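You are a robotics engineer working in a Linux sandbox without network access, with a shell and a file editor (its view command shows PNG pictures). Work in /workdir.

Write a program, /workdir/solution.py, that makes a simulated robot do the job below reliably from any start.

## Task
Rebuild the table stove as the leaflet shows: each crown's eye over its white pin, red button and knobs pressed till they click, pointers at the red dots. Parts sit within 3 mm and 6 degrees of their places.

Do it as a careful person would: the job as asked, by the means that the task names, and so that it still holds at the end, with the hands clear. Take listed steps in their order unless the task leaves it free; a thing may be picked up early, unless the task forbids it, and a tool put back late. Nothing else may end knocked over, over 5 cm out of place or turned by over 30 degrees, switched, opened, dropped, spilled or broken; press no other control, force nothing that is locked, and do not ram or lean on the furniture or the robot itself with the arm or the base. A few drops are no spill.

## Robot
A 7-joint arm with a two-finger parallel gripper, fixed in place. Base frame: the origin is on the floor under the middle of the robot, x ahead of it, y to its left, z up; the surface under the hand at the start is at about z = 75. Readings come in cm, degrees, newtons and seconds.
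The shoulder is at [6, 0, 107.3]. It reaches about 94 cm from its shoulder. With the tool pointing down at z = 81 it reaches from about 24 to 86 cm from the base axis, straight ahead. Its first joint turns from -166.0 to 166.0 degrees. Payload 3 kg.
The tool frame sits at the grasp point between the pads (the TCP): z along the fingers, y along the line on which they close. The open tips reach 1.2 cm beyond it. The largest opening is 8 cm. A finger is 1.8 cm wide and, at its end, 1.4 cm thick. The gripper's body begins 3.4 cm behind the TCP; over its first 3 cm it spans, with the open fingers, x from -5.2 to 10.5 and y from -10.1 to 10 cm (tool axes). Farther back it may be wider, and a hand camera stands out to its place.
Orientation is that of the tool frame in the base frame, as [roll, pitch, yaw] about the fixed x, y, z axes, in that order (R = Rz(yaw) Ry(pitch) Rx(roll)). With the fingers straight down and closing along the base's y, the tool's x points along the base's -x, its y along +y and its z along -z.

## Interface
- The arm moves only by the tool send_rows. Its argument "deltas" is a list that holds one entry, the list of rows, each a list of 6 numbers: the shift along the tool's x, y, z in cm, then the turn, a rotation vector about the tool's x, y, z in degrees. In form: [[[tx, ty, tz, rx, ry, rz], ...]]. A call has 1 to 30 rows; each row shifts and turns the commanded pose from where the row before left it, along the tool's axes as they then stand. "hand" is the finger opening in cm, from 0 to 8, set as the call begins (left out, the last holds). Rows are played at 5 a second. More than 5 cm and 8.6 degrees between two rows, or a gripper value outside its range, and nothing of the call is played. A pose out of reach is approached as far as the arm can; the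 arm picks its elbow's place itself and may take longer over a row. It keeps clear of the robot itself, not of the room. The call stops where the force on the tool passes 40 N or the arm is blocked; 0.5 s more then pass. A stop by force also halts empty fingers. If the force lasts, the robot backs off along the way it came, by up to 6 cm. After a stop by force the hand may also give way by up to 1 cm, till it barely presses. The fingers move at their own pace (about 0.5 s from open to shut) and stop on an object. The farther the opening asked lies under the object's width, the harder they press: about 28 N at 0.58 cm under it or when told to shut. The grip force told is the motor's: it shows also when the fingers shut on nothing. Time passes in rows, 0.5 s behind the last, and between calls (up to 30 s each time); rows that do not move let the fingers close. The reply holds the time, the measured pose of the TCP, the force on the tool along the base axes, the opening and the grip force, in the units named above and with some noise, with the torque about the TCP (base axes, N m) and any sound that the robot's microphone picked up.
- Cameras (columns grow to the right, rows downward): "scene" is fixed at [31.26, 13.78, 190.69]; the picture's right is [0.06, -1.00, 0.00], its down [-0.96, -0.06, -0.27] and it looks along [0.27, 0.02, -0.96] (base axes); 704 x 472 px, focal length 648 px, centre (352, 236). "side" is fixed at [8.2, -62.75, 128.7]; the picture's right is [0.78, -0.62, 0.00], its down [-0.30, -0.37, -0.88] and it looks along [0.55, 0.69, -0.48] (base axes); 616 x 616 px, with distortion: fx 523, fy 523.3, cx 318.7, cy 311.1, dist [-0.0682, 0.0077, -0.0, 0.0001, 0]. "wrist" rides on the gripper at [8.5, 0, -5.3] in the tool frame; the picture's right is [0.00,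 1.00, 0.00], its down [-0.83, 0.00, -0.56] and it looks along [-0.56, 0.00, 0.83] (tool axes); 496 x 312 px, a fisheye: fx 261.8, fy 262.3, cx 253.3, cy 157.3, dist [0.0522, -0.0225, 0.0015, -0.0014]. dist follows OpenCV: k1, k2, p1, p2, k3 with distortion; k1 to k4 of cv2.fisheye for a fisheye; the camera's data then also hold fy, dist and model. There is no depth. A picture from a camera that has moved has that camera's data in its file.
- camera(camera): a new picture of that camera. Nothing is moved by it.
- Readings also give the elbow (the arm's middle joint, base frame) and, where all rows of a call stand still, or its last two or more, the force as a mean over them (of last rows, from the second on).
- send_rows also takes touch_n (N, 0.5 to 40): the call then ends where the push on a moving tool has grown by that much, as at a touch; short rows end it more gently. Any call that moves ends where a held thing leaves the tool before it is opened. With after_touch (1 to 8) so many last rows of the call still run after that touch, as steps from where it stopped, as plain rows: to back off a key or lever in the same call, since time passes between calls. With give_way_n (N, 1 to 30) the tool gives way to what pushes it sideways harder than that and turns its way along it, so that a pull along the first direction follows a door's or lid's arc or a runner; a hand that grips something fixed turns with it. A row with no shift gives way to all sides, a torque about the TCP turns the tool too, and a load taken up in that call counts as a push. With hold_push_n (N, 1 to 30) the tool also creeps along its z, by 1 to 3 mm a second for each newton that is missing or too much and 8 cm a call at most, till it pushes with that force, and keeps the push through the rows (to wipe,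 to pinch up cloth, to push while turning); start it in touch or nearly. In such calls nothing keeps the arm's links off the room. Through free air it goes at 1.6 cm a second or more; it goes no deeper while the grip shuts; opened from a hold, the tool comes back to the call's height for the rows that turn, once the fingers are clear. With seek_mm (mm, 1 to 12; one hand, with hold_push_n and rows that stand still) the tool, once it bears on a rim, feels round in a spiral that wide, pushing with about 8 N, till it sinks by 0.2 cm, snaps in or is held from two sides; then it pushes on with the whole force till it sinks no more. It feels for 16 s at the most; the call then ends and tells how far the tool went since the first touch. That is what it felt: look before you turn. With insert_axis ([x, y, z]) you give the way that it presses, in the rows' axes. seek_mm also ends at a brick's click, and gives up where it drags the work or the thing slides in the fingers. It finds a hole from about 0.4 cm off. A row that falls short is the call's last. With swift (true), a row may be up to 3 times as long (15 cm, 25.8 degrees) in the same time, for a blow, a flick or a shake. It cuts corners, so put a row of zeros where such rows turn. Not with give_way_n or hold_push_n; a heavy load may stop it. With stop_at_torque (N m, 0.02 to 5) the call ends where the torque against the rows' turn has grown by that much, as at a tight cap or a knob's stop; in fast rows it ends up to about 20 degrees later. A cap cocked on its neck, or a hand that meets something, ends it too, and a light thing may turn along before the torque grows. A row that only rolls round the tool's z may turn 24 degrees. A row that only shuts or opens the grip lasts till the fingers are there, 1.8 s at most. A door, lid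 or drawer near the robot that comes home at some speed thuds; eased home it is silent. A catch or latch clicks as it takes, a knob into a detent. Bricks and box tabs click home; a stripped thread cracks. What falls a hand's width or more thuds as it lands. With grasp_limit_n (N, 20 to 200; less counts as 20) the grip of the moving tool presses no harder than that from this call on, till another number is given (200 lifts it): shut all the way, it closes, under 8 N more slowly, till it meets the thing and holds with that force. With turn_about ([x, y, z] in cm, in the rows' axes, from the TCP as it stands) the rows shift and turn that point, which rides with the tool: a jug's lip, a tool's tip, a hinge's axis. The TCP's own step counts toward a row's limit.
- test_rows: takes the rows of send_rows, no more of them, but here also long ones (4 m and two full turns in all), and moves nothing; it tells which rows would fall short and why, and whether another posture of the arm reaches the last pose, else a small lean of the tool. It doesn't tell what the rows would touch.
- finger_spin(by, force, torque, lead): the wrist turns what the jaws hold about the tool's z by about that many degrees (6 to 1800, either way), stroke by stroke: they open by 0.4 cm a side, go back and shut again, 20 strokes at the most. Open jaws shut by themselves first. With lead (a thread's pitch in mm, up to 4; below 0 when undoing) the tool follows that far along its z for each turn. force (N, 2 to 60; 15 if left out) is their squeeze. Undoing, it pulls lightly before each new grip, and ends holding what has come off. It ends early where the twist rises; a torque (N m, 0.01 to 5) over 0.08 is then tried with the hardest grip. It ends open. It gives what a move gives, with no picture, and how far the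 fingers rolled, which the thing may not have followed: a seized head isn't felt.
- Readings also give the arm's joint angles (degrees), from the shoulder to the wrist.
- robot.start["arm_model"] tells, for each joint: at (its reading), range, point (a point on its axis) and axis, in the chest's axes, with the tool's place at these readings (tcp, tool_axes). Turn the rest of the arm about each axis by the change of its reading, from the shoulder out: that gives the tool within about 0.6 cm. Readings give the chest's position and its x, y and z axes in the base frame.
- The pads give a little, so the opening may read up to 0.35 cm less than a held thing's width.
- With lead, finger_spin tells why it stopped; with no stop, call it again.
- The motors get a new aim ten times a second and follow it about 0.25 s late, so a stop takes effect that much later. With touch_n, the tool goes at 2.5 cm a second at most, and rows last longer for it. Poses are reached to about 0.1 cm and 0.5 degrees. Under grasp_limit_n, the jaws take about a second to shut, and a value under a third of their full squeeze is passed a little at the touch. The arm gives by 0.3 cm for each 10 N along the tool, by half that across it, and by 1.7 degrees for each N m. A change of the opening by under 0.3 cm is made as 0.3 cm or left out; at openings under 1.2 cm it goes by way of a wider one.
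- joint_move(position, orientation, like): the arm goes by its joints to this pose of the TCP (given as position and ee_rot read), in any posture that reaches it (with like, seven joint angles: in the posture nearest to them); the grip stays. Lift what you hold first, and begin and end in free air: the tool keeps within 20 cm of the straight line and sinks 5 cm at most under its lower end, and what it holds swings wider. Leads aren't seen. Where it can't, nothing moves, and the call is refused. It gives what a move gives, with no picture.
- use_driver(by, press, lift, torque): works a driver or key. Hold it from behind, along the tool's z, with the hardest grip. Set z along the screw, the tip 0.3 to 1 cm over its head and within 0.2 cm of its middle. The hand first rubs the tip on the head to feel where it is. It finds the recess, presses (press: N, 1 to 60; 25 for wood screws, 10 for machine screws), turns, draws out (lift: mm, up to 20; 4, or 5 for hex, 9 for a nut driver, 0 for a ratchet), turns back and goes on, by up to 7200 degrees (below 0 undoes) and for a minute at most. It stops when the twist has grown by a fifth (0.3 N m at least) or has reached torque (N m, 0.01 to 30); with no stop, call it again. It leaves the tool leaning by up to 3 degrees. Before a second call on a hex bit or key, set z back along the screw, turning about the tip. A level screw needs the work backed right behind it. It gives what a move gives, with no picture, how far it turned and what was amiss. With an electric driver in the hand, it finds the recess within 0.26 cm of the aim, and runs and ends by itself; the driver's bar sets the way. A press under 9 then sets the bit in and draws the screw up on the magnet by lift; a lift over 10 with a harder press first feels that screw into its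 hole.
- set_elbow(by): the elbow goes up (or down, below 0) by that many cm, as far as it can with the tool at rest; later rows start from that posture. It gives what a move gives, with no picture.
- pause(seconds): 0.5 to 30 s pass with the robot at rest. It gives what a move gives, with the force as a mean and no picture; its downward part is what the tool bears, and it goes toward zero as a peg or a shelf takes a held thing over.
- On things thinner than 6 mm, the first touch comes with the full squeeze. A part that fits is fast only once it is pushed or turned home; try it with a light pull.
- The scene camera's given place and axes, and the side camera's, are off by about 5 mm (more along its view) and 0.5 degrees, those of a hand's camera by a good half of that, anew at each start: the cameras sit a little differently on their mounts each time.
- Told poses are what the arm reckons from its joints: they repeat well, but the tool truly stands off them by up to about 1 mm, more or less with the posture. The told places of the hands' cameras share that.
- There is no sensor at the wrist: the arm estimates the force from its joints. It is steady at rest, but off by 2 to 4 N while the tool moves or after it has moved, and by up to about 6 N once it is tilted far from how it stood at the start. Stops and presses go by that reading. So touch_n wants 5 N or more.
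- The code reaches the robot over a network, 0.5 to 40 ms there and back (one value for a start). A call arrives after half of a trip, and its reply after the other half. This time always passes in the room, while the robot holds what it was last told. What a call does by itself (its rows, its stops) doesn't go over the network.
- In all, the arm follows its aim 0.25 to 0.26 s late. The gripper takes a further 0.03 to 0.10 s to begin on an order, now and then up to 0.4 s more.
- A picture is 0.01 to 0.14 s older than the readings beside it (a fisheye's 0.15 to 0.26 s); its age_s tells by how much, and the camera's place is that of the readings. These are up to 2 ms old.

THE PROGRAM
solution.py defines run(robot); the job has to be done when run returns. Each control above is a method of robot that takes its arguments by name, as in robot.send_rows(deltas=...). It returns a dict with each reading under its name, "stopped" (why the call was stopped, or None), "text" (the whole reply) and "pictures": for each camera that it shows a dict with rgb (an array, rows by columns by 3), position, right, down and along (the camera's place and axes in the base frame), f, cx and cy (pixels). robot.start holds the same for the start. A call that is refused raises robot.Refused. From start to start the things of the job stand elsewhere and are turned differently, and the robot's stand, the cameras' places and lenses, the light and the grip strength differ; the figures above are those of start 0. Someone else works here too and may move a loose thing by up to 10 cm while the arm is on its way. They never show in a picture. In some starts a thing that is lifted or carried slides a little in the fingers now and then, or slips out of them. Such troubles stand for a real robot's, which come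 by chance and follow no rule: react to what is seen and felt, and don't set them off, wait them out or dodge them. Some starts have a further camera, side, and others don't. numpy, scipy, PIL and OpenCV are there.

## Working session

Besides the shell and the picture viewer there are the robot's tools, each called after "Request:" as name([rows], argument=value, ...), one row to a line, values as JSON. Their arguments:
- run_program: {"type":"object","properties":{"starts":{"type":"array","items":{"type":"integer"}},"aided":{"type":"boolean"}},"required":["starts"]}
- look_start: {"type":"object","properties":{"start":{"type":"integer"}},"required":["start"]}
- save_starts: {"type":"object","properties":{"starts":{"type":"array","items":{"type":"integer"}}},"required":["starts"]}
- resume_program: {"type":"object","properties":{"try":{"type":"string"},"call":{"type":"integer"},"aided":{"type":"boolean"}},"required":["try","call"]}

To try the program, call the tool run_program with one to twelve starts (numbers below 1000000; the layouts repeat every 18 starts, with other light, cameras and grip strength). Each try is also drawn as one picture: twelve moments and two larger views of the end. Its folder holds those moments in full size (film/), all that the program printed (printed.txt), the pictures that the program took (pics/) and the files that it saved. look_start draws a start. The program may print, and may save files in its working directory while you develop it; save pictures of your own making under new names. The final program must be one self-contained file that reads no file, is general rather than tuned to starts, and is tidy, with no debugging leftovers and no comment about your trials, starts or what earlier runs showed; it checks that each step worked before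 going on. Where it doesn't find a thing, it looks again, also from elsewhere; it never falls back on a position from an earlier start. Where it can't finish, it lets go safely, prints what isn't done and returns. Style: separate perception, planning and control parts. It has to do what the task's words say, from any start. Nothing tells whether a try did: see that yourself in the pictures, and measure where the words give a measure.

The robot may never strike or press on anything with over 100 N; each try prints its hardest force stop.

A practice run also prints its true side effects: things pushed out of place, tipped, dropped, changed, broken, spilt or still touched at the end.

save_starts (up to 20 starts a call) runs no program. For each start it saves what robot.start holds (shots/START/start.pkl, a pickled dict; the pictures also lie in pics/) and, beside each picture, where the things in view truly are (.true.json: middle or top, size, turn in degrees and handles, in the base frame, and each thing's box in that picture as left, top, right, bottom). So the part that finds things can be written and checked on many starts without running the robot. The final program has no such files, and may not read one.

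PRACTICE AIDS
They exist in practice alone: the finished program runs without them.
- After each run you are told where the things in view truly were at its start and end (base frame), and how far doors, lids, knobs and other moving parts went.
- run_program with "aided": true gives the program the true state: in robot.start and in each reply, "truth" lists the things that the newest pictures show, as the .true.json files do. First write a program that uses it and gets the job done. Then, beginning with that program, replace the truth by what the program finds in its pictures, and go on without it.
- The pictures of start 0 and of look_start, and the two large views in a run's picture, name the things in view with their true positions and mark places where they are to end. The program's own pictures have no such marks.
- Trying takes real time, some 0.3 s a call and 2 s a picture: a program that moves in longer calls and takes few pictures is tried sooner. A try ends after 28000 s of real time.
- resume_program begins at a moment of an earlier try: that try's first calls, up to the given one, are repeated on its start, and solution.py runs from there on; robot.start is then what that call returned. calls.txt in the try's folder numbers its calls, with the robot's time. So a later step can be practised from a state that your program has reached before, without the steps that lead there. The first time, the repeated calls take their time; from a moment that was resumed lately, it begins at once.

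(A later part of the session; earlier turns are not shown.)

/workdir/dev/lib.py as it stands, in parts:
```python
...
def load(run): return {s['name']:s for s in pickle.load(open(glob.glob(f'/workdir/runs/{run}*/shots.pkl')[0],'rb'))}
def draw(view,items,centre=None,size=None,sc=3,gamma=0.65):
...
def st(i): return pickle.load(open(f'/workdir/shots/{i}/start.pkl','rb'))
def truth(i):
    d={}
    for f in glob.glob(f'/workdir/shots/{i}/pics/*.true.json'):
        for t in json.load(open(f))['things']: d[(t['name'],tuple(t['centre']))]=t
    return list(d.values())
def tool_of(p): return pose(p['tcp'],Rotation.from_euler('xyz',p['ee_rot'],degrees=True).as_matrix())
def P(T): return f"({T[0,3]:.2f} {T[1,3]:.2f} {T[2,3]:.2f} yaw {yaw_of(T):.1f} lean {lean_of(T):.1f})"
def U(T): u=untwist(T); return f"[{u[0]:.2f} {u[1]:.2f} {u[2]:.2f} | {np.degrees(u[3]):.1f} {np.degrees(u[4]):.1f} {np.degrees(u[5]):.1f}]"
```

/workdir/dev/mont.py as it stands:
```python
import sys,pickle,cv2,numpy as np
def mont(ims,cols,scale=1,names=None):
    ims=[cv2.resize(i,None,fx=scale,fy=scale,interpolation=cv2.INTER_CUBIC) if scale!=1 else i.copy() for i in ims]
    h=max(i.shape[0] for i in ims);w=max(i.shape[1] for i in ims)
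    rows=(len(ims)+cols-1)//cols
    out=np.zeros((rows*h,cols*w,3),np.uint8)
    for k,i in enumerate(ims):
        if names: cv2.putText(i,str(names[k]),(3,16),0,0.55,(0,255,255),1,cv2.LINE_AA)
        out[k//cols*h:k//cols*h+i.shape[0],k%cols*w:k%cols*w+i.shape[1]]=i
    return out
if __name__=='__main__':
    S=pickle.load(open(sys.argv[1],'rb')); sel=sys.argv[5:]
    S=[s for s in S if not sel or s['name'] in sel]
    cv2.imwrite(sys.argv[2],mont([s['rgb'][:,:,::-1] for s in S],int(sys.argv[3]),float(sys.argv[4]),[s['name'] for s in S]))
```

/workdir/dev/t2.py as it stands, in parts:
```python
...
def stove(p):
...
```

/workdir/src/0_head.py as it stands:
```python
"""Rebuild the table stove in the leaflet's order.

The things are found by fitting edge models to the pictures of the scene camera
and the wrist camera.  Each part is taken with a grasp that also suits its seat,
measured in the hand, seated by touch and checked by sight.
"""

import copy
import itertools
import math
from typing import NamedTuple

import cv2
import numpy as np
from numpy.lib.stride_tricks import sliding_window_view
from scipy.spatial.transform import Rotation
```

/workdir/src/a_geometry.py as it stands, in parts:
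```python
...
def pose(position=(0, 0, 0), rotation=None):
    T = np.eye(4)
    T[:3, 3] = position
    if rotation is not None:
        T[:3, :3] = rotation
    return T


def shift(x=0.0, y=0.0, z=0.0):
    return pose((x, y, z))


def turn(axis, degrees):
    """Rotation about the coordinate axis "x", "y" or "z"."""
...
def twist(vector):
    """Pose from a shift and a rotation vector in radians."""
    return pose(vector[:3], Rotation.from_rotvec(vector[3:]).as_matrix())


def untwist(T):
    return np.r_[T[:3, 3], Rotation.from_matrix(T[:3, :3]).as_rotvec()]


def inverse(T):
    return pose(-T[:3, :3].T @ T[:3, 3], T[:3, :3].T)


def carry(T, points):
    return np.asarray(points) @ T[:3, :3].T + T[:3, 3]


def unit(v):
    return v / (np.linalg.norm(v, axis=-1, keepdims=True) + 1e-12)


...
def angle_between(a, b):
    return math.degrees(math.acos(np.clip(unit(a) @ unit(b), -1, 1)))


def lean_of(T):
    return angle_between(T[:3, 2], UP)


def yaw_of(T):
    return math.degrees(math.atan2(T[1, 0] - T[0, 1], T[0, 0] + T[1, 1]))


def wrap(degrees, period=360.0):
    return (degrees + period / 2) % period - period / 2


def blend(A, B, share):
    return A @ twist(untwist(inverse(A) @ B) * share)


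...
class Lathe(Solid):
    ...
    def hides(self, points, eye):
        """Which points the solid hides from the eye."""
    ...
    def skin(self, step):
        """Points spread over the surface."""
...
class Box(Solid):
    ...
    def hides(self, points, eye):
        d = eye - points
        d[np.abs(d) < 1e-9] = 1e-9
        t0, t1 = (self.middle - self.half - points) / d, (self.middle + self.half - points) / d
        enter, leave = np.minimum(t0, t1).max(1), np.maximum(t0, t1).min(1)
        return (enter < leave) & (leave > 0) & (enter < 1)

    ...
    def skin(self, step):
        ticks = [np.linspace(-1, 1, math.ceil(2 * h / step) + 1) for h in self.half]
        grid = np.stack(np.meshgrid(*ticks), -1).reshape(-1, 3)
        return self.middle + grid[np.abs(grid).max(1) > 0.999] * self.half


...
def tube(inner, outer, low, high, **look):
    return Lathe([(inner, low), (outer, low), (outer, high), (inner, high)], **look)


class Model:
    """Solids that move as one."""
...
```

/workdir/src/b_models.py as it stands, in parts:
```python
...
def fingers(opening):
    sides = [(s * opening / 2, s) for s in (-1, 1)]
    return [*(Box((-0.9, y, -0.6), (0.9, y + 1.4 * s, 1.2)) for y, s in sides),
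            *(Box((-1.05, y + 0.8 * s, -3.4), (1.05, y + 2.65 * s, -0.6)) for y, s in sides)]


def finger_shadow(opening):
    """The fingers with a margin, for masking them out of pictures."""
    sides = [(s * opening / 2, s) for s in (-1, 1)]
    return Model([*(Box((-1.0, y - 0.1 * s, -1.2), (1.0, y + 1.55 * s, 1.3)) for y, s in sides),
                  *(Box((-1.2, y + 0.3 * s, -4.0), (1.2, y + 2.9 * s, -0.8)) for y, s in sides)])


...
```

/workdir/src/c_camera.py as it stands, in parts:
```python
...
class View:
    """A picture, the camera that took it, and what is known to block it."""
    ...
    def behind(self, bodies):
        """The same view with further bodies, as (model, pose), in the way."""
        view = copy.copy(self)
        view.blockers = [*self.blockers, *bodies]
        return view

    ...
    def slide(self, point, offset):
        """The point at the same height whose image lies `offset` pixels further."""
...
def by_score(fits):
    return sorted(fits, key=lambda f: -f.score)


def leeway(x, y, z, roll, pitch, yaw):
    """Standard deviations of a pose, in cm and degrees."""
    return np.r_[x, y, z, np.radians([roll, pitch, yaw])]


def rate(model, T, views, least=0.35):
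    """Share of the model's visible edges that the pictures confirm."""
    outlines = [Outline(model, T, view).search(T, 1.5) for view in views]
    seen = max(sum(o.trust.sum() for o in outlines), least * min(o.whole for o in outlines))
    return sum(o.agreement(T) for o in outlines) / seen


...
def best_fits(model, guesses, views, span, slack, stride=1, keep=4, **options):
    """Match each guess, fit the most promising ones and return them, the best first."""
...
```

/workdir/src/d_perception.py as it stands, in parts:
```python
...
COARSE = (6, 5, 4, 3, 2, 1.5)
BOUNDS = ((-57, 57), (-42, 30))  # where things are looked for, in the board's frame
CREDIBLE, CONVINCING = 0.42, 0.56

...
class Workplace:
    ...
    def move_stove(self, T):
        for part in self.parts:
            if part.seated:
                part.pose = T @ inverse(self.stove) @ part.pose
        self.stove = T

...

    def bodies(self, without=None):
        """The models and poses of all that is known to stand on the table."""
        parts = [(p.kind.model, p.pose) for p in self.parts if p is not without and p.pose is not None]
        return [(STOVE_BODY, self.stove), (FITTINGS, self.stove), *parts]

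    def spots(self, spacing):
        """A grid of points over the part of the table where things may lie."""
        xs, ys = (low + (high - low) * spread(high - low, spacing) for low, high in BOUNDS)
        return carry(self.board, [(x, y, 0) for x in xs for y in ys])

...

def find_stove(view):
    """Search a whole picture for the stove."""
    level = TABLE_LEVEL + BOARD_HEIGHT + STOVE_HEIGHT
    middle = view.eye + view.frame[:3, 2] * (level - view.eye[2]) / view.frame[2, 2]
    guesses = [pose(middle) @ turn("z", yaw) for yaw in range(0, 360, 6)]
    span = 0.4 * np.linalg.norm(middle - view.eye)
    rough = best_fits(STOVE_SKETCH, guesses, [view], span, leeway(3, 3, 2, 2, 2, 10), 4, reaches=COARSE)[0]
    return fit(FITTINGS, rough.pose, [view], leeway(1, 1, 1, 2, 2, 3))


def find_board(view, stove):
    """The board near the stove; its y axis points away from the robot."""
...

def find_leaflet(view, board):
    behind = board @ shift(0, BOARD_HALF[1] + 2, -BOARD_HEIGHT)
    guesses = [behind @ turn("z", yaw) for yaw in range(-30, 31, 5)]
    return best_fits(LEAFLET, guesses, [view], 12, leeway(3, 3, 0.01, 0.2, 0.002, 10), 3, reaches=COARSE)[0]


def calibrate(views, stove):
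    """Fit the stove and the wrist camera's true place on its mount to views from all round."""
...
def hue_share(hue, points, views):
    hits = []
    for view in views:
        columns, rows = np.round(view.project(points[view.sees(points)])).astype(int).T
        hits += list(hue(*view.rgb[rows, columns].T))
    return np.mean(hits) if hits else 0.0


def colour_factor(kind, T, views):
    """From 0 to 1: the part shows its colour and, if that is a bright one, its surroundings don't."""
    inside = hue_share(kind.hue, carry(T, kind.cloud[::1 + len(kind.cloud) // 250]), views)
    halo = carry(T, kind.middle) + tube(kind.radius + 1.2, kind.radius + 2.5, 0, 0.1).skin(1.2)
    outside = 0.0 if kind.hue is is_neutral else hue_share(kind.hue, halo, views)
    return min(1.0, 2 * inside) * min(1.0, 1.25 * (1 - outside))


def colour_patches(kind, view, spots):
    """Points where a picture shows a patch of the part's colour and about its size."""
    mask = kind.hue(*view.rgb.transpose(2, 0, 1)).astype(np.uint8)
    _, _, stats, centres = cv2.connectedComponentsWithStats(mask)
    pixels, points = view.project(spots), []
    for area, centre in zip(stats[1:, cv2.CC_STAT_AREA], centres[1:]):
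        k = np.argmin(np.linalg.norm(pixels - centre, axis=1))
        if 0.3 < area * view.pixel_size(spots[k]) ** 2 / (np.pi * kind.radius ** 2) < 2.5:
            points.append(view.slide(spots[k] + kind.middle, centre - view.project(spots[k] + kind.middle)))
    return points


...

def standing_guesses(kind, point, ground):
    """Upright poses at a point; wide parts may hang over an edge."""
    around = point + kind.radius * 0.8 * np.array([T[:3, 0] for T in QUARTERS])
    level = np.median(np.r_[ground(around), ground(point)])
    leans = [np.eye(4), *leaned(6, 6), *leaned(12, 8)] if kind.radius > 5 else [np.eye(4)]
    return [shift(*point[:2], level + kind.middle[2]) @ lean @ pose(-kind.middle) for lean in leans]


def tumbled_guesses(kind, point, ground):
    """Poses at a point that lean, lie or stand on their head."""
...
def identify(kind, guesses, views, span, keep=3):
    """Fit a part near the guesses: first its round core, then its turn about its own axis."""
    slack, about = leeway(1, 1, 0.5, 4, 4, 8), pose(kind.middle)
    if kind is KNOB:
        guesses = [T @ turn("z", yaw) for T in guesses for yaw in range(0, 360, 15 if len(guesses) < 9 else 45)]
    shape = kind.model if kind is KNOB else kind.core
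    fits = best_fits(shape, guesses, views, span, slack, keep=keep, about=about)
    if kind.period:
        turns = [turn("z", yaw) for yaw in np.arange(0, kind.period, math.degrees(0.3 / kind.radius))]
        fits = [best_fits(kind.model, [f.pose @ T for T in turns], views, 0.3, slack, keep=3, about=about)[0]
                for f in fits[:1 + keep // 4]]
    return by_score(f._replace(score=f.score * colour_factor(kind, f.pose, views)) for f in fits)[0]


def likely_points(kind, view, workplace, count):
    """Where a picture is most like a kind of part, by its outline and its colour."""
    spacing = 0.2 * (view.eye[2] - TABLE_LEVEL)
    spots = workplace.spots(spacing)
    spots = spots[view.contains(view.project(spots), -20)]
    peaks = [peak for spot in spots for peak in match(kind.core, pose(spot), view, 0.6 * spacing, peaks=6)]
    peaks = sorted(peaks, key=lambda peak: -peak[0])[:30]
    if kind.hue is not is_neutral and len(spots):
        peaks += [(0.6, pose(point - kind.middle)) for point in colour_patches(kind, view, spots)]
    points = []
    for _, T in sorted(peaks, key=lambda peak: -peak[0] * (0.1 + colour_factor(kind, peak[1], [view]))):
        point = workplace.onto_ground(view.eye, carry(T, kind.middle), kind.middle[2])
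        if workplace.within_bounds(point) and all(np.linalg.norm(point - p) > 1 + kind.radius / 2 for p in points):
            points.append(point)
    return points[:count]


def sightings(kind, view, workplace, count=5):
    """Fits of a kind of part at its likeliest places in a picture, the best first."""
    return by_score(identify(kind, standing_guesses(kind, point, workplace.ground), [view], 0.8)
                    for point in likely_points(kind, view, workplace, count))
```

View /workdir/v/a.png

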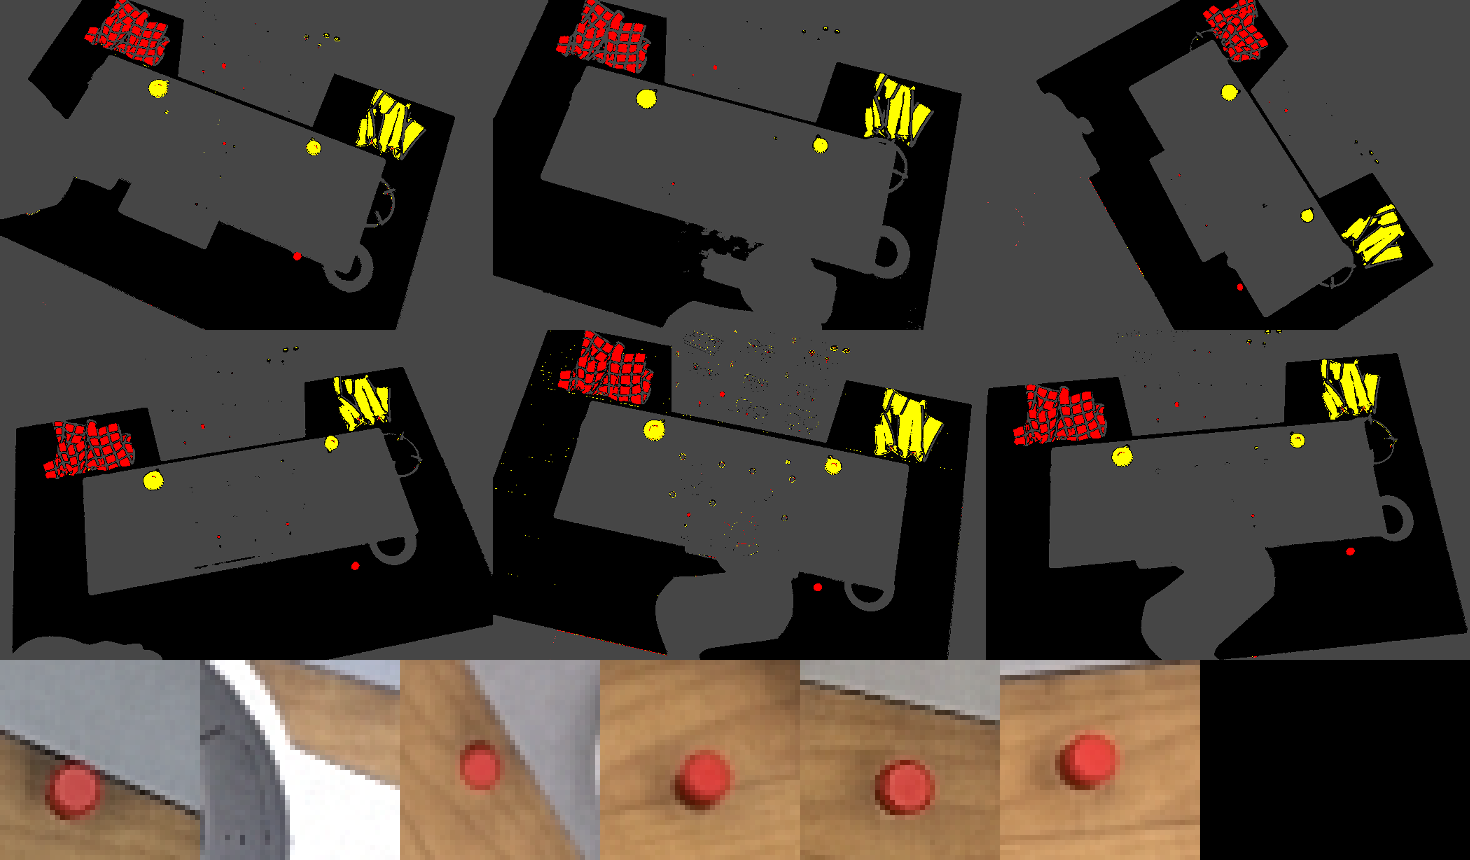

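```bash
cd /workdir; export OMP_NUM_THREADS=1 OPENBLAS_NUM_THREADS=1
python - <<'EOF'
s=open('/workdir/src/d_perception.py').read()
a=s.index('def colour_factor'); b=s.index('def colour_patches')
s=s[:a]+'''def colouring(kind, T, views):
    """From 0 to 1: how well a part at this pose shows its colour."""
    return min(1.0, 2 * hue_share(kind.hue, carry(T, kind.cloud[::1 + len(kind.cloud) // 250]), views))


def isolation(kind, T, view):
    """From 0 to 1: a bright part stands out from its surroundings, unlike a patch of cloth."""
    if kind.hue is is_neutral:
        return 1.0
    halo = carry(T, kind.middle) + tube(kind.radius + 1.2, kind.radius + 2.5, 0, 0.1).skin(1.2)
    return (1 - hue_share(kind.hue, halo, [view])) ** 3


'''+s[b:]
s=s.replace("f.score * colour_factor(kind, f.pose, views)","f.score * colouring(kind, f.pose, views)")
s=s.replace('''    points = []
    for _, T in sorted(peaks, key=lambda peak: -peak[0] * (0.1 + colour_factor(kind, peak[1], [view]))):
''','''    peaks = [(score * (0.1 + colouring(kind, T, [view])) * isolation(kind, T, view), T) for score, T in peaks]
    points = []
    for _, T in sorted(peaks, key=lambda peak: -peak[0]):
''')
a=s.index('def sightings')
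s=s[:a]+'''def sightings(kind, view, workplace, count=5):
    """Fits of a kind of part at its likeliest places in a picture, the best first."""
    fits = [identify(kind, standing_guesses(kind, point, workplace.ground), [view], 0.8)
            for point in likely_points(kind, view, workplace, count)]
    return by_score(f._replace(score=f.score * isolation(kind, f.pose, view)) for f in fits)


def find_in_hand(kind, tool, hold, view):
    """Fit a held part; `hold` is the tool's expected pose in the part's frame."""
    slack = leeway(0.25, 0.05, 0.15, 2.5, 6, 2.5) if kind.radius > 5 else leeway(0.2, 0.03, 0.12, 0.7, 4, 1.5)
    slides = [np.eye(4), shift(z=0.4), shift(0.4), shift(-0.4), turn("y", 10), turn("y", -10)]
    if kind.radius > 5:
        slides += [turn(axis, angle) for axis in "xz" for angle in (-12, -6, 6, 12)]
    fits = [fit(kind.model, tool @ slide @ inverse(hold), [view], slack, hold, least=0.2) for slide in slides]
    best = by_score(fits)[0]
    return best if best.score > fits[0].score + 0.04 else fits[0]
'''
open('/workdir/src/d_perception.py','w').write(s)
EOF
cat > dev/p5.py <<'EOF'
exec(open('/workdir/dev/lib.py').read())
_,ST,corr=pickle.load(open('dev/stove.pkl','rb')); ST=ST
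DOWN=pose(rotation=np.diag([-1.,1,-1]))
S6=load('006');S5=load('005');ims=[]
def mk(p,w):
    v=View(p,corr); return v.behind([(finger_shadow(w),tool_of(p))])
for nm,kind,w,hold in (('crown',SMALL_CROWN,4.12,shift(z=2.2)@turn('z',90)@DOWN),('lid',SMALL_LID,4.0,shift(z=2.1)@DOWN),('support',SUPPORT,.5,shift(0,-7,2.3)@DOWN),('knob',KNOB,1.2,shift(z=2.7)@turn('z',-90)@DOWN),('button',BUTTON,1.68,shift(z=1.7)@DOWN)):
    for suf in ('_up','_hov','_in'):
        if nm=='lid' and suf!='_up': continue
        p=S6[nm+suf]; v=mk(p,w); tool=tool_of(p); t0=time.time()
        if nm=='support': hold=turn('z',90)@shift(0,-7,2.3)@DOWN
        f=find_in_hand(kind,tool,hold,v)
        o=f'{nm+suf:12s} {f.score:.2f} slide {U(inverse(tool)@f.pose@hold)} doubt {f.doubt[:3].round(3)} {np.degrees(f.doubt[3:]).round(2)} {time.time()-t0:.1f}s'
        if suf!='_up':
            s=fit(FITTINGS,ST,[v.behind([(kind.model,f.pose)])],leeway(.2,.2,.1,.2,.2,.5),pose(carry(inverse(ST),f.pose[:3,3])*[1,1,0]),least=0.1)
            o+=f' stove {s.score:.2f} {U(inverse(ST)@s.pose)} rel {P(inverse(s.pose)@f.pose)}'
        print(o)
        if suf!='_in': ims.append(draw(v,[(kind.model,f.pose)],tool[:3,3]+[0,0,-1.5],160,2.2))
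hold=shift(0,-5.985,1.81)@turn('x',29.2)@DOWN
for k in range(5):
    p=S5[f'l{k}']; v=mk(p,.1); tool=tool_of(p); f=find_in_hand(RING,tool,hold,v)
    print(k,f'{f.score:.2f}',U(inverse(tool)@f.pose@hold),f.doubt[:3].round(3),np.degrees(f.doubt[3:]).round(2),P(f.pose))
    if k<3: ims.append(draw(v,[(RING.model,f.pose)],f.pose[:3,3],300,352/300))
cv2.imwrite('v/a.png',mont(ims,4))
EOF
python dev/p5.py
```

```text
crown_up     0.70 slide [0.01 0.00 -0.12 | -0.0 0.1 0.0] doubt [0.018 0.005 0.015] [0.31 0.28 1.5 ] 0.1s
crown_hov    0.77 slide [0.01 -0.01 -0.07 | -0.0 -0.0 0.0] doubt [0.017 0.005 0.014] [0.28 0.26 1.5 ] 0.1s stove 0.81 [-0.01 -0.01 -0.00 | -0.0 0.0 0.0] rel (8.78 3.30 2.17 yaw -0.1 lean 0.2)
crown_in     0.69 slide [0.01 -0.03 -0.11 | 0.1 0.4 0.0] doubt [0.018 0.005 0.015] [0.29 0.27 1.5 ] 0.1s stove 0.82 [-0.01 0.01 0.03 | -0.1 0.0 0.0] rel (8.78 3.32 0.50 yaw -0.1 lean 0.1)
lid_up       0.90 slide [0.07 -0.01 0.46 | 0.4 0.9 -0.0] doubt [0.02  0.008 0.022] [0.27 0.3  1.5 ] 0.1s
support_up   0.68 slide [-0.07 -0.00 -0.16 | 1.0 -0.1 -1.1] doubt [0.006 0.003 0.008] [0.04 0.04 0.03] 0.6s
support_hov  0.58 slide [-0.09 0.02 -0.17 | 1.6 -0.2 -1.1] doubt [0.008 0.004 0.01 ] [0.05 0.05 0.03] 0.6s stove 0.62 [-0.02 0.02 -0.00 | 0.0 -0.0 0.0] rel (8.82 3.28 1.54 yaw 1.1 lean 1.4)
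support_in   0.54 slide [-0.06 -0.03 -0.18 | -1.1 0.1 -0.9] doubt [0.009 0.004 0.01 ] [0.05 0.06 0.04] 0.6s stove 0.56 [-0.02 0.01 -0.00 | 0.0 0.0 -0.0] rel (8.78 3.34 0.21 yaw 0.7 lean 1.7)
knob_up      0.72 slide [-0.10 -0.03 0.10 | 1.0 0.1 0.1] doubt [0.017 0.007 0.015] [0.21 0.22 0.34] 0.1s
knob_hov     0.64 slide [-0.15 0.06 0.09 | 0.5 -0.5 0.5] doubt [0.018 0.006 0.016] [0.2  0.23 0.29] 0.1s stove 0.69 [0.03 -0.00 0.00 | -0.1 0.0 0.0] rel (8.79 -8.58 1.90 yaw -0.6 lean 0.8)
knob_in      0.61 slide [-0.17 0.03 0.11 | 0.4 -0.3 0.0] doubt [0.018 0.007 0.016] [0.25 0.22 0.34] 0.1s stove 0.66 [0.01 -0.01 -0.01 | -0.0 0.0 -0.0] rel (8.79 -8.44 -0.06 yaw -0.1 lean 0.3)
button_up    0.96 slide [0.02 0.00 -0.09 | 0.0 -0.3 0.0] doubt [0.047 0.014 0.022] [0.65 2.46 1.5 ] 0.1s
button_hov   0.91 slide [0.01 -0.01 -0.08 | 0.2 0.6 -0.0] doubt [0.045 0.014 0.023] [0.65 2.47 1.5 ] 0.1s stove 0.70 [-0.00 -0.01 0.00 | 0.0 -0.0 -0.1] rel (-0.04 -8.39 1.68 yaw 90.1 lean 0.8)
button_in    0.91 slide [0.03 -0.01 -0.13 | 0.2 0.3 0.0] doubt [0.045 0.014 0.023] [0.65 2.54 1.5 ] 0.1s stove 0.66 [-0.01 0.01 -0.01 | 0.0 -0.0 -0.1] rel (0.00 -8.48 0.07 yaw 90.0 lean 0.2)
0 0.64 [0.12 -0.07 -0.32 | -0.4 -0.8 4.5] [0.19  0.007 0.016] [0.05 0.89 1.59] (49.60 -17.02 82.18 yaw -5.1 lean 29.6)
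1 0.64 [-0.06 -0.11 0.07 | -0.8 -0.6 0.7] [0.19  0.006 0.016] [0.05 0.89 1.59] (49.75 -18.23 82.39 yaw -1.2 lean 29.0)
2 0.65 [0.05 -0.12 -0.39 | -1.1 0.1 -0.7] [0.19  0.006 0.014] [0.05 0.89 1.59] (49.67 -18.42 82.48 yaw 0.8 lean 28.3)
3 0.62 [0.06 -0.12 -0.31 | -0.4 0.2 -0.7] [0.19  0.006 0.015] [0.05 0.89 1.59] (49.66 -17.88 83.63 yaw 0.7 lean 14.3)
4 0.64 [0.01 -0.12 0.31 | -0.5 -0.1 -0.1] [0.19  0.006 0.015] [0.06 0.89 1.59] (49.73 -19.15 82.48 yaw 0.0 lean 29.5)
```

View /workdir/v/a.png

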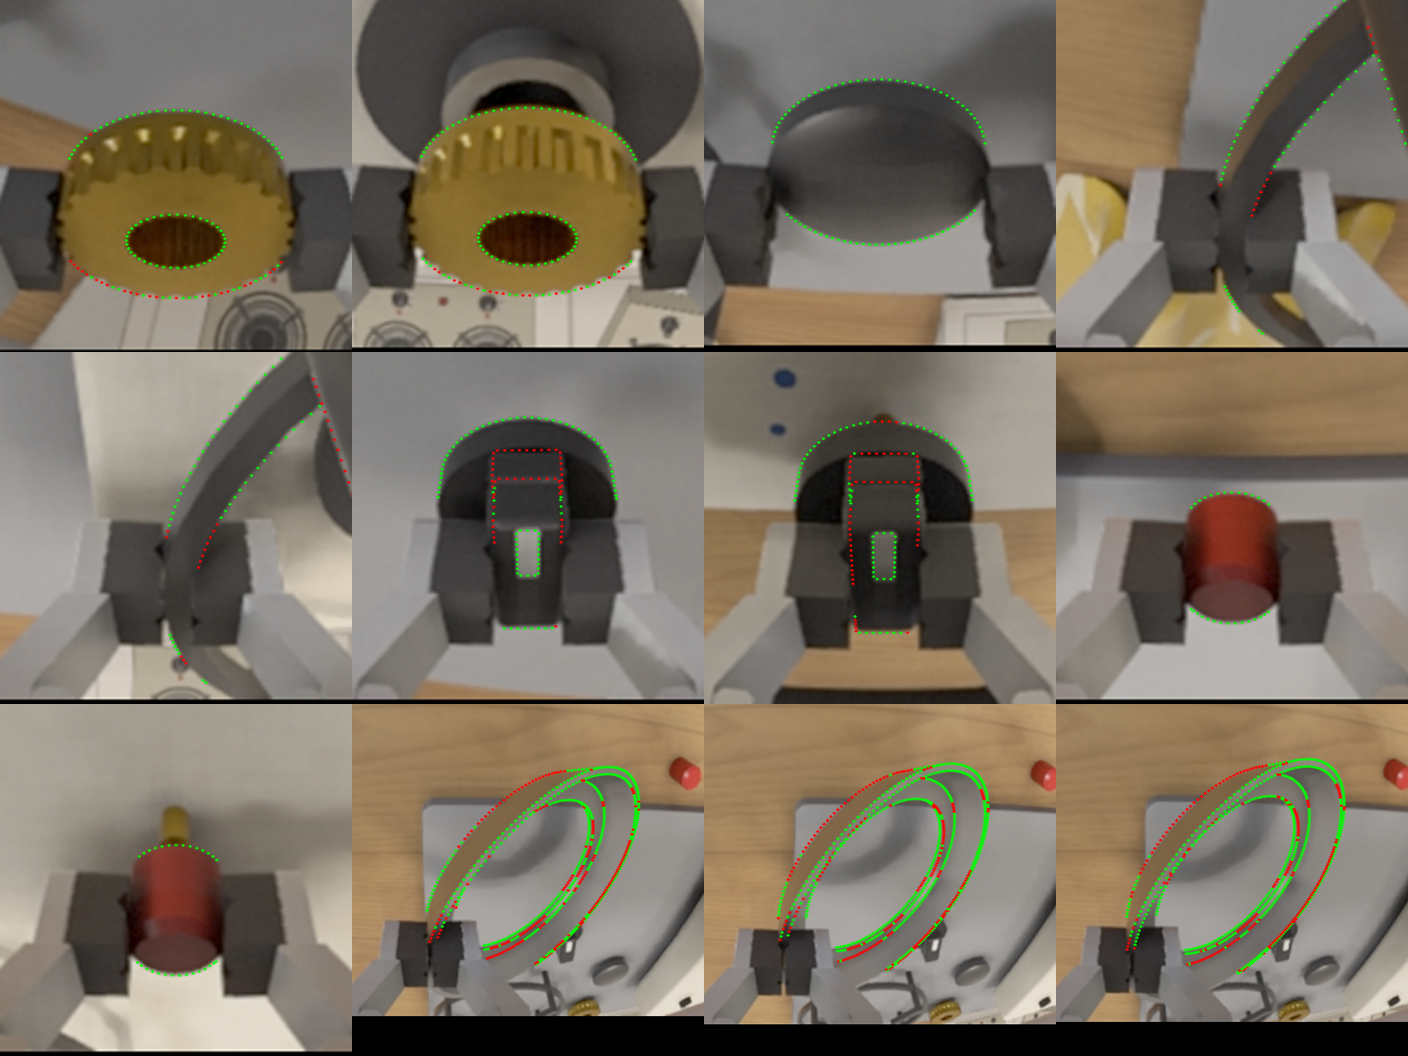

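```bash
cd /workdir; export OMP_NUM_THREADS=1 OPENBLAS_NUM_THREADS=1
cat > src/e_planning.py <<'EOF'
# ============================================================================
# Planning: postures, clearances, viewpoints, grasps and paths
# ============================================================================

DOWN = pose(rotation=np.diag([-1.0, 1.0, -1.0]))
UPPER_ARM, FOREARM, FOREARM_KINK = 32.66, 39.28, 12.1
WRIST_BACK, WRIST_ASIDE, WRIST_RADIUS = 20.7, 8.8, 6.5
ROLL_LIMITS = (-209, 119)
TRAVEL_MARGIN = 1.5
ROW_SHIFT, ROW_TURN = 4.0, 8.0


def penalty(value, limit, easy):
    """Nothing on the easy side, rising to 1 at the limit, and endless beyond it."""
    share = (value - easy) / (limit - easy)
    return math.inf if share > 1 else max(share, 0.0) ** 2


def lean_and_heading(tool):
    """Split the tool's orientation into a lean from the vertical and the heading of its camera."""
    axis = np.cross(-UP, tool[:3, 2])
    lean = unit(axis) * math.radians(angle_between(-UP, tool[:3, 2]))
    return lean, yaw_of(twist(np.r_[0, 0, 0, -lean]) @ tool @ DOWN)


class Posture:
    """The arm with its elbow up and the tool at a given pose."""

    def __init__(self, shoulder, tool):
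        axis = tool[:3, 2]
        flange = tool[:3, 3] - WRIST_BACK * axis
        outward = unit((flange - shoulder) * [1, 1, 0])
        aside = outward
        for _ in range(4):
            self.wrist = flange - WRIST_ASIDE * aside
            line = self.wrist - shoulder
            self.reach = np.linalg.norm(line)
            cosine = (self.reach ** 2 + FOREARM ** 2 - UPPER_ARM ** 2) / (2 * self.reach * FOREARM)
            pitch = math.asin(line[2] / self.reach) - math.acos(min(cosine, 1.0)) - math.radians(FOREARM_KINK)
            forearm = unit(line * [1, 1, 0]) * math.cos(pitch) + UP * math.sin(pitch)
            aside = unit(forearm - axis * (forearm @ axis))
        self.bend = angle_between(forearm, axis)
        self.swivel = angle_between(aside, outward - axis * (outward @ axis))
        roll = math.degrees(math.atan2(aside @ tool[:3, 1], -aside @ tool[:3, 0]))
        self.roll = wrap(roll - np.mean(ROLL_LIMITS)) + np.mean(ROLL_LIMITS)
        self.bearing = math.degrees(math.atan2(outward[1], outward[0]))
        self.cost = (penalty(self.reach, 70.7, 68.0) + penalty(self.reach, 28, 36)
                     + penalty(self.bend, 14, 30) + penalty(self.swivel, 60, 25)
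                     + penalty(self.roll, ROLL_LIMITS[0] + 10, ROLL_LIMITS[0] + 35)
                     + penalty(self.roll, ROLL_LIMITS[1] - 10, ROLL_LIMITS[1] - 35))


@functools.lru_cache(maxsize=32)
def hand_model(opening):
    hand = Model([*fingers(opening), *PALM])
    return hand, hand.skin(3.0)


@functools.lru_cache(maxsize=32)
def cloud_of(model):
    return model.skin(0.35 if model.bound < 22 else 0.8)


class Room:
    """What the hand has to keep clear of."""

    TABLE = Model([Box((-200, -200, -50), (200, 200, 0))])
    FENCE = Model([Box((-90, -25, -5), (-61, 60, 90)), Box((61, -25, -5), (90, 60, 90)),
                   Box((-90, 36, -5), (90, 60, 90))])

    def __init__(self, workplace, shoulder, without=None):
        self.shoulder = shoulder
        bodies = workplace.bodies(without)
        self.bulky = [(self.TABLE, shift(z=TABLE_LEVEL)), (STOVE_BODY, workplace.stove)]
        if workplace.board is not None:
            self.bulky += [(BOARD, workplace.board), (self.FENCE, workplace.board)]
        self.clouds = [carry(T, cloud_of(model)) for model, T in bodies]
        self.top = max(cloud[:, 2].max() for cloud in self.clouds)
        if workplace.leaflet is not None:
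            self.bulky.append((LEAFLET, workplace.leaflet))
            self.clouds.append(carry(workplace.leaflet, cloud_of(LEAFLET)))
        self.extents = [(cloud.min(0), cloud.max(0)) for cloud in self.clouds]

    def clearances(self, tool, opening, load=None):
        """Distances, up to 1.5 cm, between the hand and each thing; `load` is a held part's cloud."""
        hand, skin = hand_model(round(opening, 1))
        points = carry(tool, skin if load is None else np.vstack([skin, load]))
        wrist = Posture(self.shoulder, tool).wrist[None]
        found = [model.distance(carry(inverse(T), points), 1.5).min() for model, T in self.bulky]
        found += [model.distance(carry(inverse(T), wrist), 9)[0] - WRIST_RADIUS for model, T in self.bulky]
        low, high, back = points.min(0) - 1.5, points.max(0) + 1.5, inverse(tool)
        for cloud, (least, most) in zip(self.clouds, self.extents):
            if (least < high).all() and (most > low).all():
                near = cloud[((cloud > low) & (cloud < high)).all(1)]
                found.append(hand.distance(carry(back, near), 1.5).min(initial=1.5))
        return found

    def cost(self, tool, opening, least=0.12, easy=0.9):
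        return sum(penalty(c, least, easy) for c in self.clearances(tool, opening))


def backed_off(tool, distance):
    """The tool drawn back as steeply as it can without moving across its fingers."""
    across = tool[:3, 1]
    return pose(unit(UP - across * across[2]) * distance) @ tool


def viewpoints(room, mount, point, distance, tilts, heading):
    """Tool poses from which the wrist camera looks at a point from different sides, one for each tilt."""
    stove_back = inverse(room.bulky[1][1])
    around = carry(stove_back, point + 2.0 * np.array([q[:3, 0] for q in QUARTERS]))
    aim = inverse(pose(carry(mount, (0, -1.0, distance))))
    chosen = []
    for wanted in tilts:
        options = []
        for azimuth, tilt in itertools.product(range(0, 360, 15), {wanted, wanted + 12, wanted + 24, wanted - 12}):
            tool = pose(point) @ turn("z", azimuth) @ turn("y", -tilt) @ DOWN @ aim
            apart = min([abs(wrap(azimuth - other)) for other, _ in chosen], default=180)
            cost = (Posture(room.shoulder, tool).cost + abs(tilt - wanted) / 20
                    + 3 * penalty(apart, 0, 90) + abs(wrap(azimuth - heading)) / 400)
            if cost < math.inf:
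                cost += 4 * STOVE_BODY.hides(around, carry(stove_back @ tool, mount[:3, 3])).mean()
                options.append((cost, azimuth, tool))
        for _, azimuth, tool in sorted(options, key=lambda option: option[0]):
            if min(room.clearances(tool, 8.0)) > 1.4:
                chosen.append((azimuth, tool))
                heading = azimuth
                break
    return [tool for _, tool in chosen]


class Grasp(NamedTuple):
    """The tool's pose in a part's frame, as the fingers close and once the part hangs in them."""
    take: np.ndarray
    hold: np.ndarray
    width: float
    opening: float
    cost: float


def pinch(frame, tip, tilt, width, gap_each_side, cost=0.0, aside=0.0):
    """Pads that close along the frame's y on its z axis, their lowest corner at height `tip`."""
    height = tip + 0.9 * (math.cos(math.radians(tilt)) + abs(math.sin(math.radians(tilt))))
    tool = frame @ shift(aside, 0, height) @ turn("y", tilt) @ DOWN @ shift(z=-0.3)
    return Grasp(tool, tool, width, width + 2 * gap_each_side, cost + (tilt / 30) ** 2)


def ring_grasps():
    """Pinches on the sloping wall; once lifted, the wall lies flat against the pads."""
    for flip, (lean, cost) in itertools.product((0, 180), ((15, 0.0), (7, 0.3), (0, 0.6))):
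        take = shift(0, -5.6, 0.62) @ turn("x", lean) @ turn("z", flip) @ DOWN @ shift(z=-1.2)
        hold = shift(0, -6.0, 1.6) @ turn("x", 29) @ turn("z", flip) @ DOWN
        yield Grasp(take, hold, 0.15, 2.4, cost)


def support_grasps():
    """Pinches on the hoop between two posts; a hand that leans outward tips the far side up."""
    for angle, flip, lean, tilt in itertools.product(range(-24, 25, 8), (0, 180), (0, 8, 16), (0, -12, 12)):
        place = turn("z", angle) @ shift(0, -7, 2.02)
        hold, take = (place @ turn("x", a) @ turn("z", flip) @ turn("y", tilt) @ DOWN @ shift(z=-0.35)
                      for a in (0, lean))
        yield Grasp(take, hold, 0.5, 2.2, (angle / 40) ** 2 + (lean / 16) ** 2 + (tilt / 14) ** 2)


def crown_grasps(kind):
    """Pinches across the crown, clear of its eye and best with the eye in the camera's sight."""
    for angle, tilt in itertools.product(range(0, 360, 10), range(-36, 37, 6)):
        if abs(wrap(angle, 180)) >= 45:
            blind = 0.3 * (math.sin(math.radians(angle)) > 0)
            yield pinch(turn("z", angle), 0.6, tilt, 2 * kind.radius, 0.5, blind)


def lid_grasps(kind):
    return (pinch(np.eye(4), 0.5, tilt, 2 * kind.radius, 0.5) for tilt in range(-30, 31, 6))


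def knob_grasps():
    """Pinches on the bar: across it or, failing that, along it."""
    for angle, tilt in itertools.product(range(0, 360, 90), range(-30, 31, 6)):
        across = angle % 180 == 90
        yield pinch(turn("z", angle), 1.2, tilt, 1.2 if across else 3.4, 0.6, 0.0 if across else 2.0)


def button_grasps():
    """Pinches across the button; the slanted ones also take it when it lies on its side."""
    for tilt in range(-60, 61, 6):
        yield pinch(np.eye(4), 0.4, tilt, 1.8, 0.6)
        if abs(tilt) >= 24:
            yield pinch(np.eye(4), 0.2, tilt, 1.8, 0.6, 0.3, math.copysign(0.58, tilt))


GRASPS = {RING: list(ring_grasps()), SUPPORT: list(support_grasps()), KNOB: list(knob_grasps()),
          BUTTON: list(button_grasps()),
          **{kind: list(crown_grasps(kind)) for kind in (LARGE_CROWN, SMALL_CROWN)},
          **{kind: list(lid_grasps(kind)) for kind in (LARGE_LID, SMALL_LID)}}


def twins(kind, T):
    """The poses in which a part looks as it does at T."""
    return [T @ turn("z", angle) for angle in range(0, 360, kind.period or 10)]


def release_opening(grasp):
    return max(grasp.width + 0.9, 1.3)


def easiest(room, poses, grip, opening, bound=math.inf, least=0.12):
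    """The cost of the easiest of a part's poses for a hand at `grip`, and that pose."""
    options = sorted(((Posture(room.shoulder, T @ grip).cost, T) for T in poses), key=lambda option: option[0])
    best = None
    for cost, T in options:
        if cost >= bound:
            break
        cost += room.cost(T @ grip, opening, least)
        if cost < bound:
            above = backed_off(T @ grip, 4.0)
            cost += room.cost(above, opening) + Posture(room.shoulder, above).cost
        if cost < bound:
            bound, best = cost, T
    return (math.inf, None) if best is None else (bound, best)


def plan_release(room, kind, target, grasp, bound=math.inf):
    least = -0.35 if kind is RING else 0.08
    return easiest(room, twins(kind, target), grasp.hold, release_opening(grasp), bound, least)


def plan_grasp(room, part, target, shunned=()):
    """The easiest grasp that can both take a part and bring it to the target, and the twin pose it is for."""
    bound, best = math.inf, None
    for grasp in sorted(GRASPS[part.kind], key=lambda g: g.cost):
        if grasp.cost >= bound:
            break
        poses = [T for T in twins(part.kind, part.pose) if lean_of(T @ grasp.take @ DOWN) < 65
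                 and all(gap(T @ grasp.take, tool)[1] > 12 or gap(T @ grasp.take, tool)[0] > 2 for tool in shunned)]
        taking, source = easiest(room, poses, grasp.take, grasp.opening, bound - grasp.cost)
        if source is not None:
            placing, _ = plan_release(room, part.kind, target, grasp, bound - grasp.cost - taking)
            if placing < math.inf:
                bound, best = grasp.cost + taking + placing, (grasp, source)
    return best


def free_spots(workplace, room, part):
    """Level, empty places in easy reach where a part can be set down, the nearest first."""
    rim = (part.kind.radius + 1) * np.array([T[:3, 0] for T in QUARTERS])
    obstacles = np.vstack([cloud[::7, :2] for cloud in room.clouds])
    spots = []
    for spot in workplace.spots(4.0):
        levels, on_board = workplace.ground(spot + rim), carry(inverse(workplace.board), spot)
        if (np.ptp(levels) < 0.1 and 45 < np.linalg.norm((spot - room.shoulder)[:2]) < 68
                and -32 < on_board[1] < 8 and abs(on_board[0]) < 45
                and np.linalg.norm(obstacles - spot[:2], axis=1).min() > part.kind.radius + 6):
            spots.append(shift(*spot[:2], levels[0]))
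    return sorted(spots, key=lambda T: gap(T, part.pose)[0])


def straight(start, goal, step=ROW_SHIFT, step_turn=ROW_TURN):
    """Poses along a straight line, one for each row."""
    distance, angle = gap(start, goal)
    count = max(1, math.ceil(distance / step), math.ceil(angle / step_turn))
    return [blend(start, goal, (k + 1) / count) for k in range(count)]


def sweep(shoulder, start, roll, goal):
    """Poses from start to goal that turn the hand the way round that its last joint allows."""
    (lean0, heading0), (lean1, heading1) = lean_and_heading(start), lean_and_heading(goal)
    first, last = Posture(shoulder, start), Posture(shoulder, goal)
    wanted = wrap(last.bearing - first.bearing) - (last.roll - roll)
    swing = wanted + wrap(heading1 - heading0 - wanted)
    angle = abs(swing) + math.degrees(np.linalg.norm(lean1 - lean0))
    count = max(1, math.ceil(gap(start, goal)[0] / ROW_SHIFT), math.ceil(angle / ROW_TURN))
    return [twist(np.r_[start[:3, 3] + s * (goal[:3, 3] - start[:3, 3]), lean0 + s * (lean1 - lean0)])
            @ turn("z", heading0 + s * swing) @ DOWN for s in np.arange(1, count + 1) / count]


def route(room, start, roll, goal, opening, load=None):
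    """Legs that rise, cross above everything and come down to the goal; None if there is no way."""
    points = hand_model(round(opening, 1))[1]
    points = points if load is None else np.vstack([points, load])
    crossing = [start, *sweep(room.shoulder, start, roll, goal)]
    hang = max(-(points @ T[2, :3]).min() for T in crossing)
    for level in room.top + TRAVEL_MARGIN + hang + np.arange(0, 25, 4):
        first, last = (shift(z=max(0.0, level - T[2, 3])) @ T for T in (start, goal))
        crossing = sweep(room.shoulder, first, roll, last)
        if all(min(room.clearances(T, opening, load)) > 1.0 for T in crossing[:-1]):
            legs = [straight(start, first), crossing, straight(last, goal)]
            return [leg for leg, begin in zip(legs, (start, first, last)) if max(gap(begin, leg[-1])) > 0.3]
    return None


def parking(bearing):
    """A pose beside the robot, where the arm hides nothing from the scene camera."""
    return turn("z", bearing) @ shift(42, 0, 112) @ DOWN
EOF
cat > src/f_control.py <<'EOF'
# ============================================================================
# Control: moving, touching and gripping
# ============================================================================

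TOUCH_FORCE, PRESS_FORCE = 6.0, 30.0
GIVE = 0.035  # cm by which the arm yields for each newton along the tool


class Setback(Exception):
    """A step did not go as planned."""


class Arm:
    def __init__(self, robot):
        self.robot, self.state = robot, robot.start
        chest = pose(robot.start["chest position"], np.array(robot.start["chest axes"]).T)
        self.shoulder = carry(chest, robot.start["arm_model"]["point"][1])
        self.opening = robot.start["grip_width"]

    @property
    def pose(self):
        return pose(self.state["position"], Rotation.from_euler("xyz", self.state["ee_rot"], degrees=True).as_matrix())

    @property
    def roll(self):
        return self.state["joint angles"][6]

    @property
    def width(self):
        return self.state["grip_width"]

    def heard(self, *words):
        return any(word in str(self.state.get("heard", "")) for word in words)

    def play(self, poses, **options):
        """Go through the poses, a row for each; False if the robot stopped on the way."""
        steps = [untwist(inverse(A) @ B) for A, B in zip([self.pose, *poses], poses)]
        rows = [[*map(float, step[:3]), *map(math.degrees, step[3:])] for step in steps]
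        for first in range(0, len(rows), 30):
            self.state = self.robot.send_rows(deltas=[rows[first:first + 30]], **options)
            if self.state["stopped"]:
                return False
        return True

    def follow(self, poses, **options):
        """Go through poses in free air."""
        if not self.play(poses, **options):
            raise Setback(f"the arm was stopped ({self.state['stopped']})")
        distance, angle = gap(self.pose, poses[-1])
        if distance > 1.0 or angle > 4:
            raise Setback("the arm fell short of its goal")

    def settle(self, goal, step=2.0):
        """Go to a pose in free air as exactly as the arm can."""
        self.follow(straight(self.pose, goal, step))
        distance, angle = gap(self.pose, goal)
        if distance > 0.06 or angle > 0.3:
            self.follow([goal])

    def rest(self):
        """Stand still; returns the mean force on the tool."""
        self.play([self.pose] * 3)
        return np.array(self.state.get("mean force", self.state["force"]))

    def grip(self, opening):
        self.opening = opening
        self.play([self.pose] * 4, hand=float(opening))

    def feel(self, way, step, force=TOUCH_FORCE):
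        """Move by the vector `way` until something is touched; True if it was."""
        start = self.pose
        return not self.play(straight(start, pose(way) @ start, step), touch_n=force)

    def press_until_click(self, direction, idle):
        """Push harder step by step; True at the click."""
        for _ in range(10):
            self.play([pose(direction * 0.08 * k) @ self.pose for k in (1, 2)])
            if self.heard("snap", "click"):
                return True
            if self.state["stopped"] or (idle - self.state["force"]) @ direction > PRESS_FORCE:
                break
        return False

    def ease(self, direction, idle):
        """Take the push along a direction off the tool."""
        push = (idle - self.state["force"]) @ direction
        if push > 4:
            self.play([pose(-direction * GIVE * (push - 3)) @ self.pose])


class Cameras:
    def __init__(self, robot, arm):
        self.robot, self.arm = robot, arm
        self.mount = inverse(arm.pose) @ View(robot.start["pictures"]["wrist"]).told
        self.corrections = {}

    def view(self, name):
        return View(self.robot.camera(camera=name)["pictures"][name], self.corrections.get(name))

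    def wrist(self):
        """A wrist picture taken at rest, with the fingers masked out."""
        self.arm.rest()
        return self.view("wrist").behind([(finger_shadow(self.arm.width), self.arm.pose)])
EOF
cat > src/g_task.py <<'EOF'
# ============================================================================
# The job: look, take, carry, seat and check each part in turn
# ============================================================================

ATTEMPTS = 7
ENTRY = {RING: 0.5, LARGE_CROWN: 0.9, SMALL_CROWN: 0.9, LARGE_LID: 0.7, SMALL_LID: 0.7,
         SUPPORT: 0.7, KNOB: 1.4, BUTTON: 1.0}  # height over its seat at which a part begins to engage
CLICKING = (KNOB, BUTTON)
NUDGES = [(0, 0), (0, 0), (0.1, 0), (-0.1, 0), (0, 0.1), (0, -0.1)]


def misplacement(part, stove):
    """How far a part is off its seat: sideways (cm), in height at its rim (cm) and in turn (degrees)."""
    error = inverse(stove @ part.seat) @ part.pose
    height = abs(error[2, 3]) + part.kind.radius * math.sin(math.radians(min(lean_of(error), 90)))
    twisted = abs(wrap(yaw_of(error), part.kind.period)) if part.kind.period else 0.0
    return np.array([math.hypot(*carry(error, part.kind.middle)[:2]), height, twisted])


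class Job:
    def __init__(self, robot):
        self.arm = Arm(robot)
        self.cameras = Cameras(robot, self.arm)
        self.place = Workplace()
        self.first_view = View(robot.start["pictures"]["scene"])
        self.held = self.grasp = None
        self.side = -1

    # ---- getting about ------------------------------------------------------

    def room(self, without=None):
        return Room(self.place, self.arm.shoulder, without or self.held)

    def load(self):
        """The held part's cloud in the tool's frame."""
        return carry(inverse(self.grasp.hold), self.held.kind.cloud[::5]) if self.held else None

    def travel(self, goal):
        legs = route(self.room(), self.arm.pose, self.arm.roll, goal, self.arm.width, self.load())
        if legs is None:
            raise Setback("there is no free way")
        for leg in legs:
            self.arm.follow(leg)
            self.check_grip()

    def park(self):
        """Move the arm out of the scene camera's sight."""
        ahead = self.first_view.slide(self.first_view.eye * [1, 1, 0] + UP * TABLE_LEVEL, 0)
        if self.place.stove is None:
            goal = parking(math.degrees(math.atan2(ahead[1], ahead[0])) + 85 * self.side)
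            self.arm.follow(straight(self.arm.pose, shift(z=max(0, 110 - self.arm.pose[2, 3])) @ self.arm.pose))
            self.arm.follow(sweep(self.arm.shoulder, self.arm.pose, self.arm.roll, goal))
        else:
            self.travel(parking(yaw_of(self.place.board) + 90 + 65 * self.side))

    # ---- looking -------------------------------------------------------------

    def views_of(self, point, distance, tilts):
        views = []
        heading = lean_and_heading(self.arm.pose)[1]
        for tool in viewpoints(self.room(), self.cameras.mount, point, distance, tilts, heading):
            self.travel(tool)
            views.append(self.cameras.wrist())
        if not views:
            raise Setback("no viewpoint is in reach")
        return views

    def read_furniture(self, view, stove):
        """Note the stove, the board and the leaflet as a scene picture shows them."""
        board = find_board(view, stove)
        if board.score < CREDIBLE and self.place.board is None:
            raise Setback("the board is not to be seen")
        if board.score >= CREDIBLE:
            self.place.board = board.pose
        self.place.move_stove(stove)
        leaflet = find_leaflet(view, self.place.board)
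        self.place.leaflet = leaflet.pose if leaflet.score > CREDIBLE else leaflet_stand(self.place.board)

    def get_bearings(self):
        """Find the stove, then calibrate both cameras on it."""
        view = self.first_view
        for _ in range(4):
            try:
                stove = find_stove(view)
                if stove.score < CREDIBLE:
                    raise Setback("the stove is not to be seen")
                self.read_furniture(view, stove.pose)
                self.calibrate_wrist_camera()
                self.calibrate_scene_camera()
                return True
            except Setback as setback:
                print(f"Looking again: {setback}.")
                self.park()
                self.side = -self.side
                view = self.cameras.view("scene")
        return False

    def calibrate_wrist_camera(self):
        self.arm.grip(8.0)
        views = self.views_of(self.place.stove[:3, 3], 25, (0, -20, 20, 0, 20, -20))
        rough = best_fits(FITTINGS, [self.place.stove], views, 3.0, leeway(1, 1, 1, 2, 2, 3), 2, reaches=COARSE)[0]
        stove, correction = calibrate(views, rough.pose)
        if len(views) < 3 or min(rate(FITTINGS, stove, [view]) for view in views) < CREDIBLE:
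            raise Setback("the stove is not where it was seen")
        self.cameras.corrections["wrist"] = correction
        self.place.move_stove(stove)

    def calibrate_scene_camera(self):
        self.park()
        view, stove = self.cameras.view("scene"), self.place.stove
        seen = best_fits(FITTINGS, [stove], [view], 3.5, leeway(2, 2, 1.5, 0.01, 0.01, 1))[0]
        if seen.score < CREDIBLE:
            raise Setback("the stove is not where it was seen")
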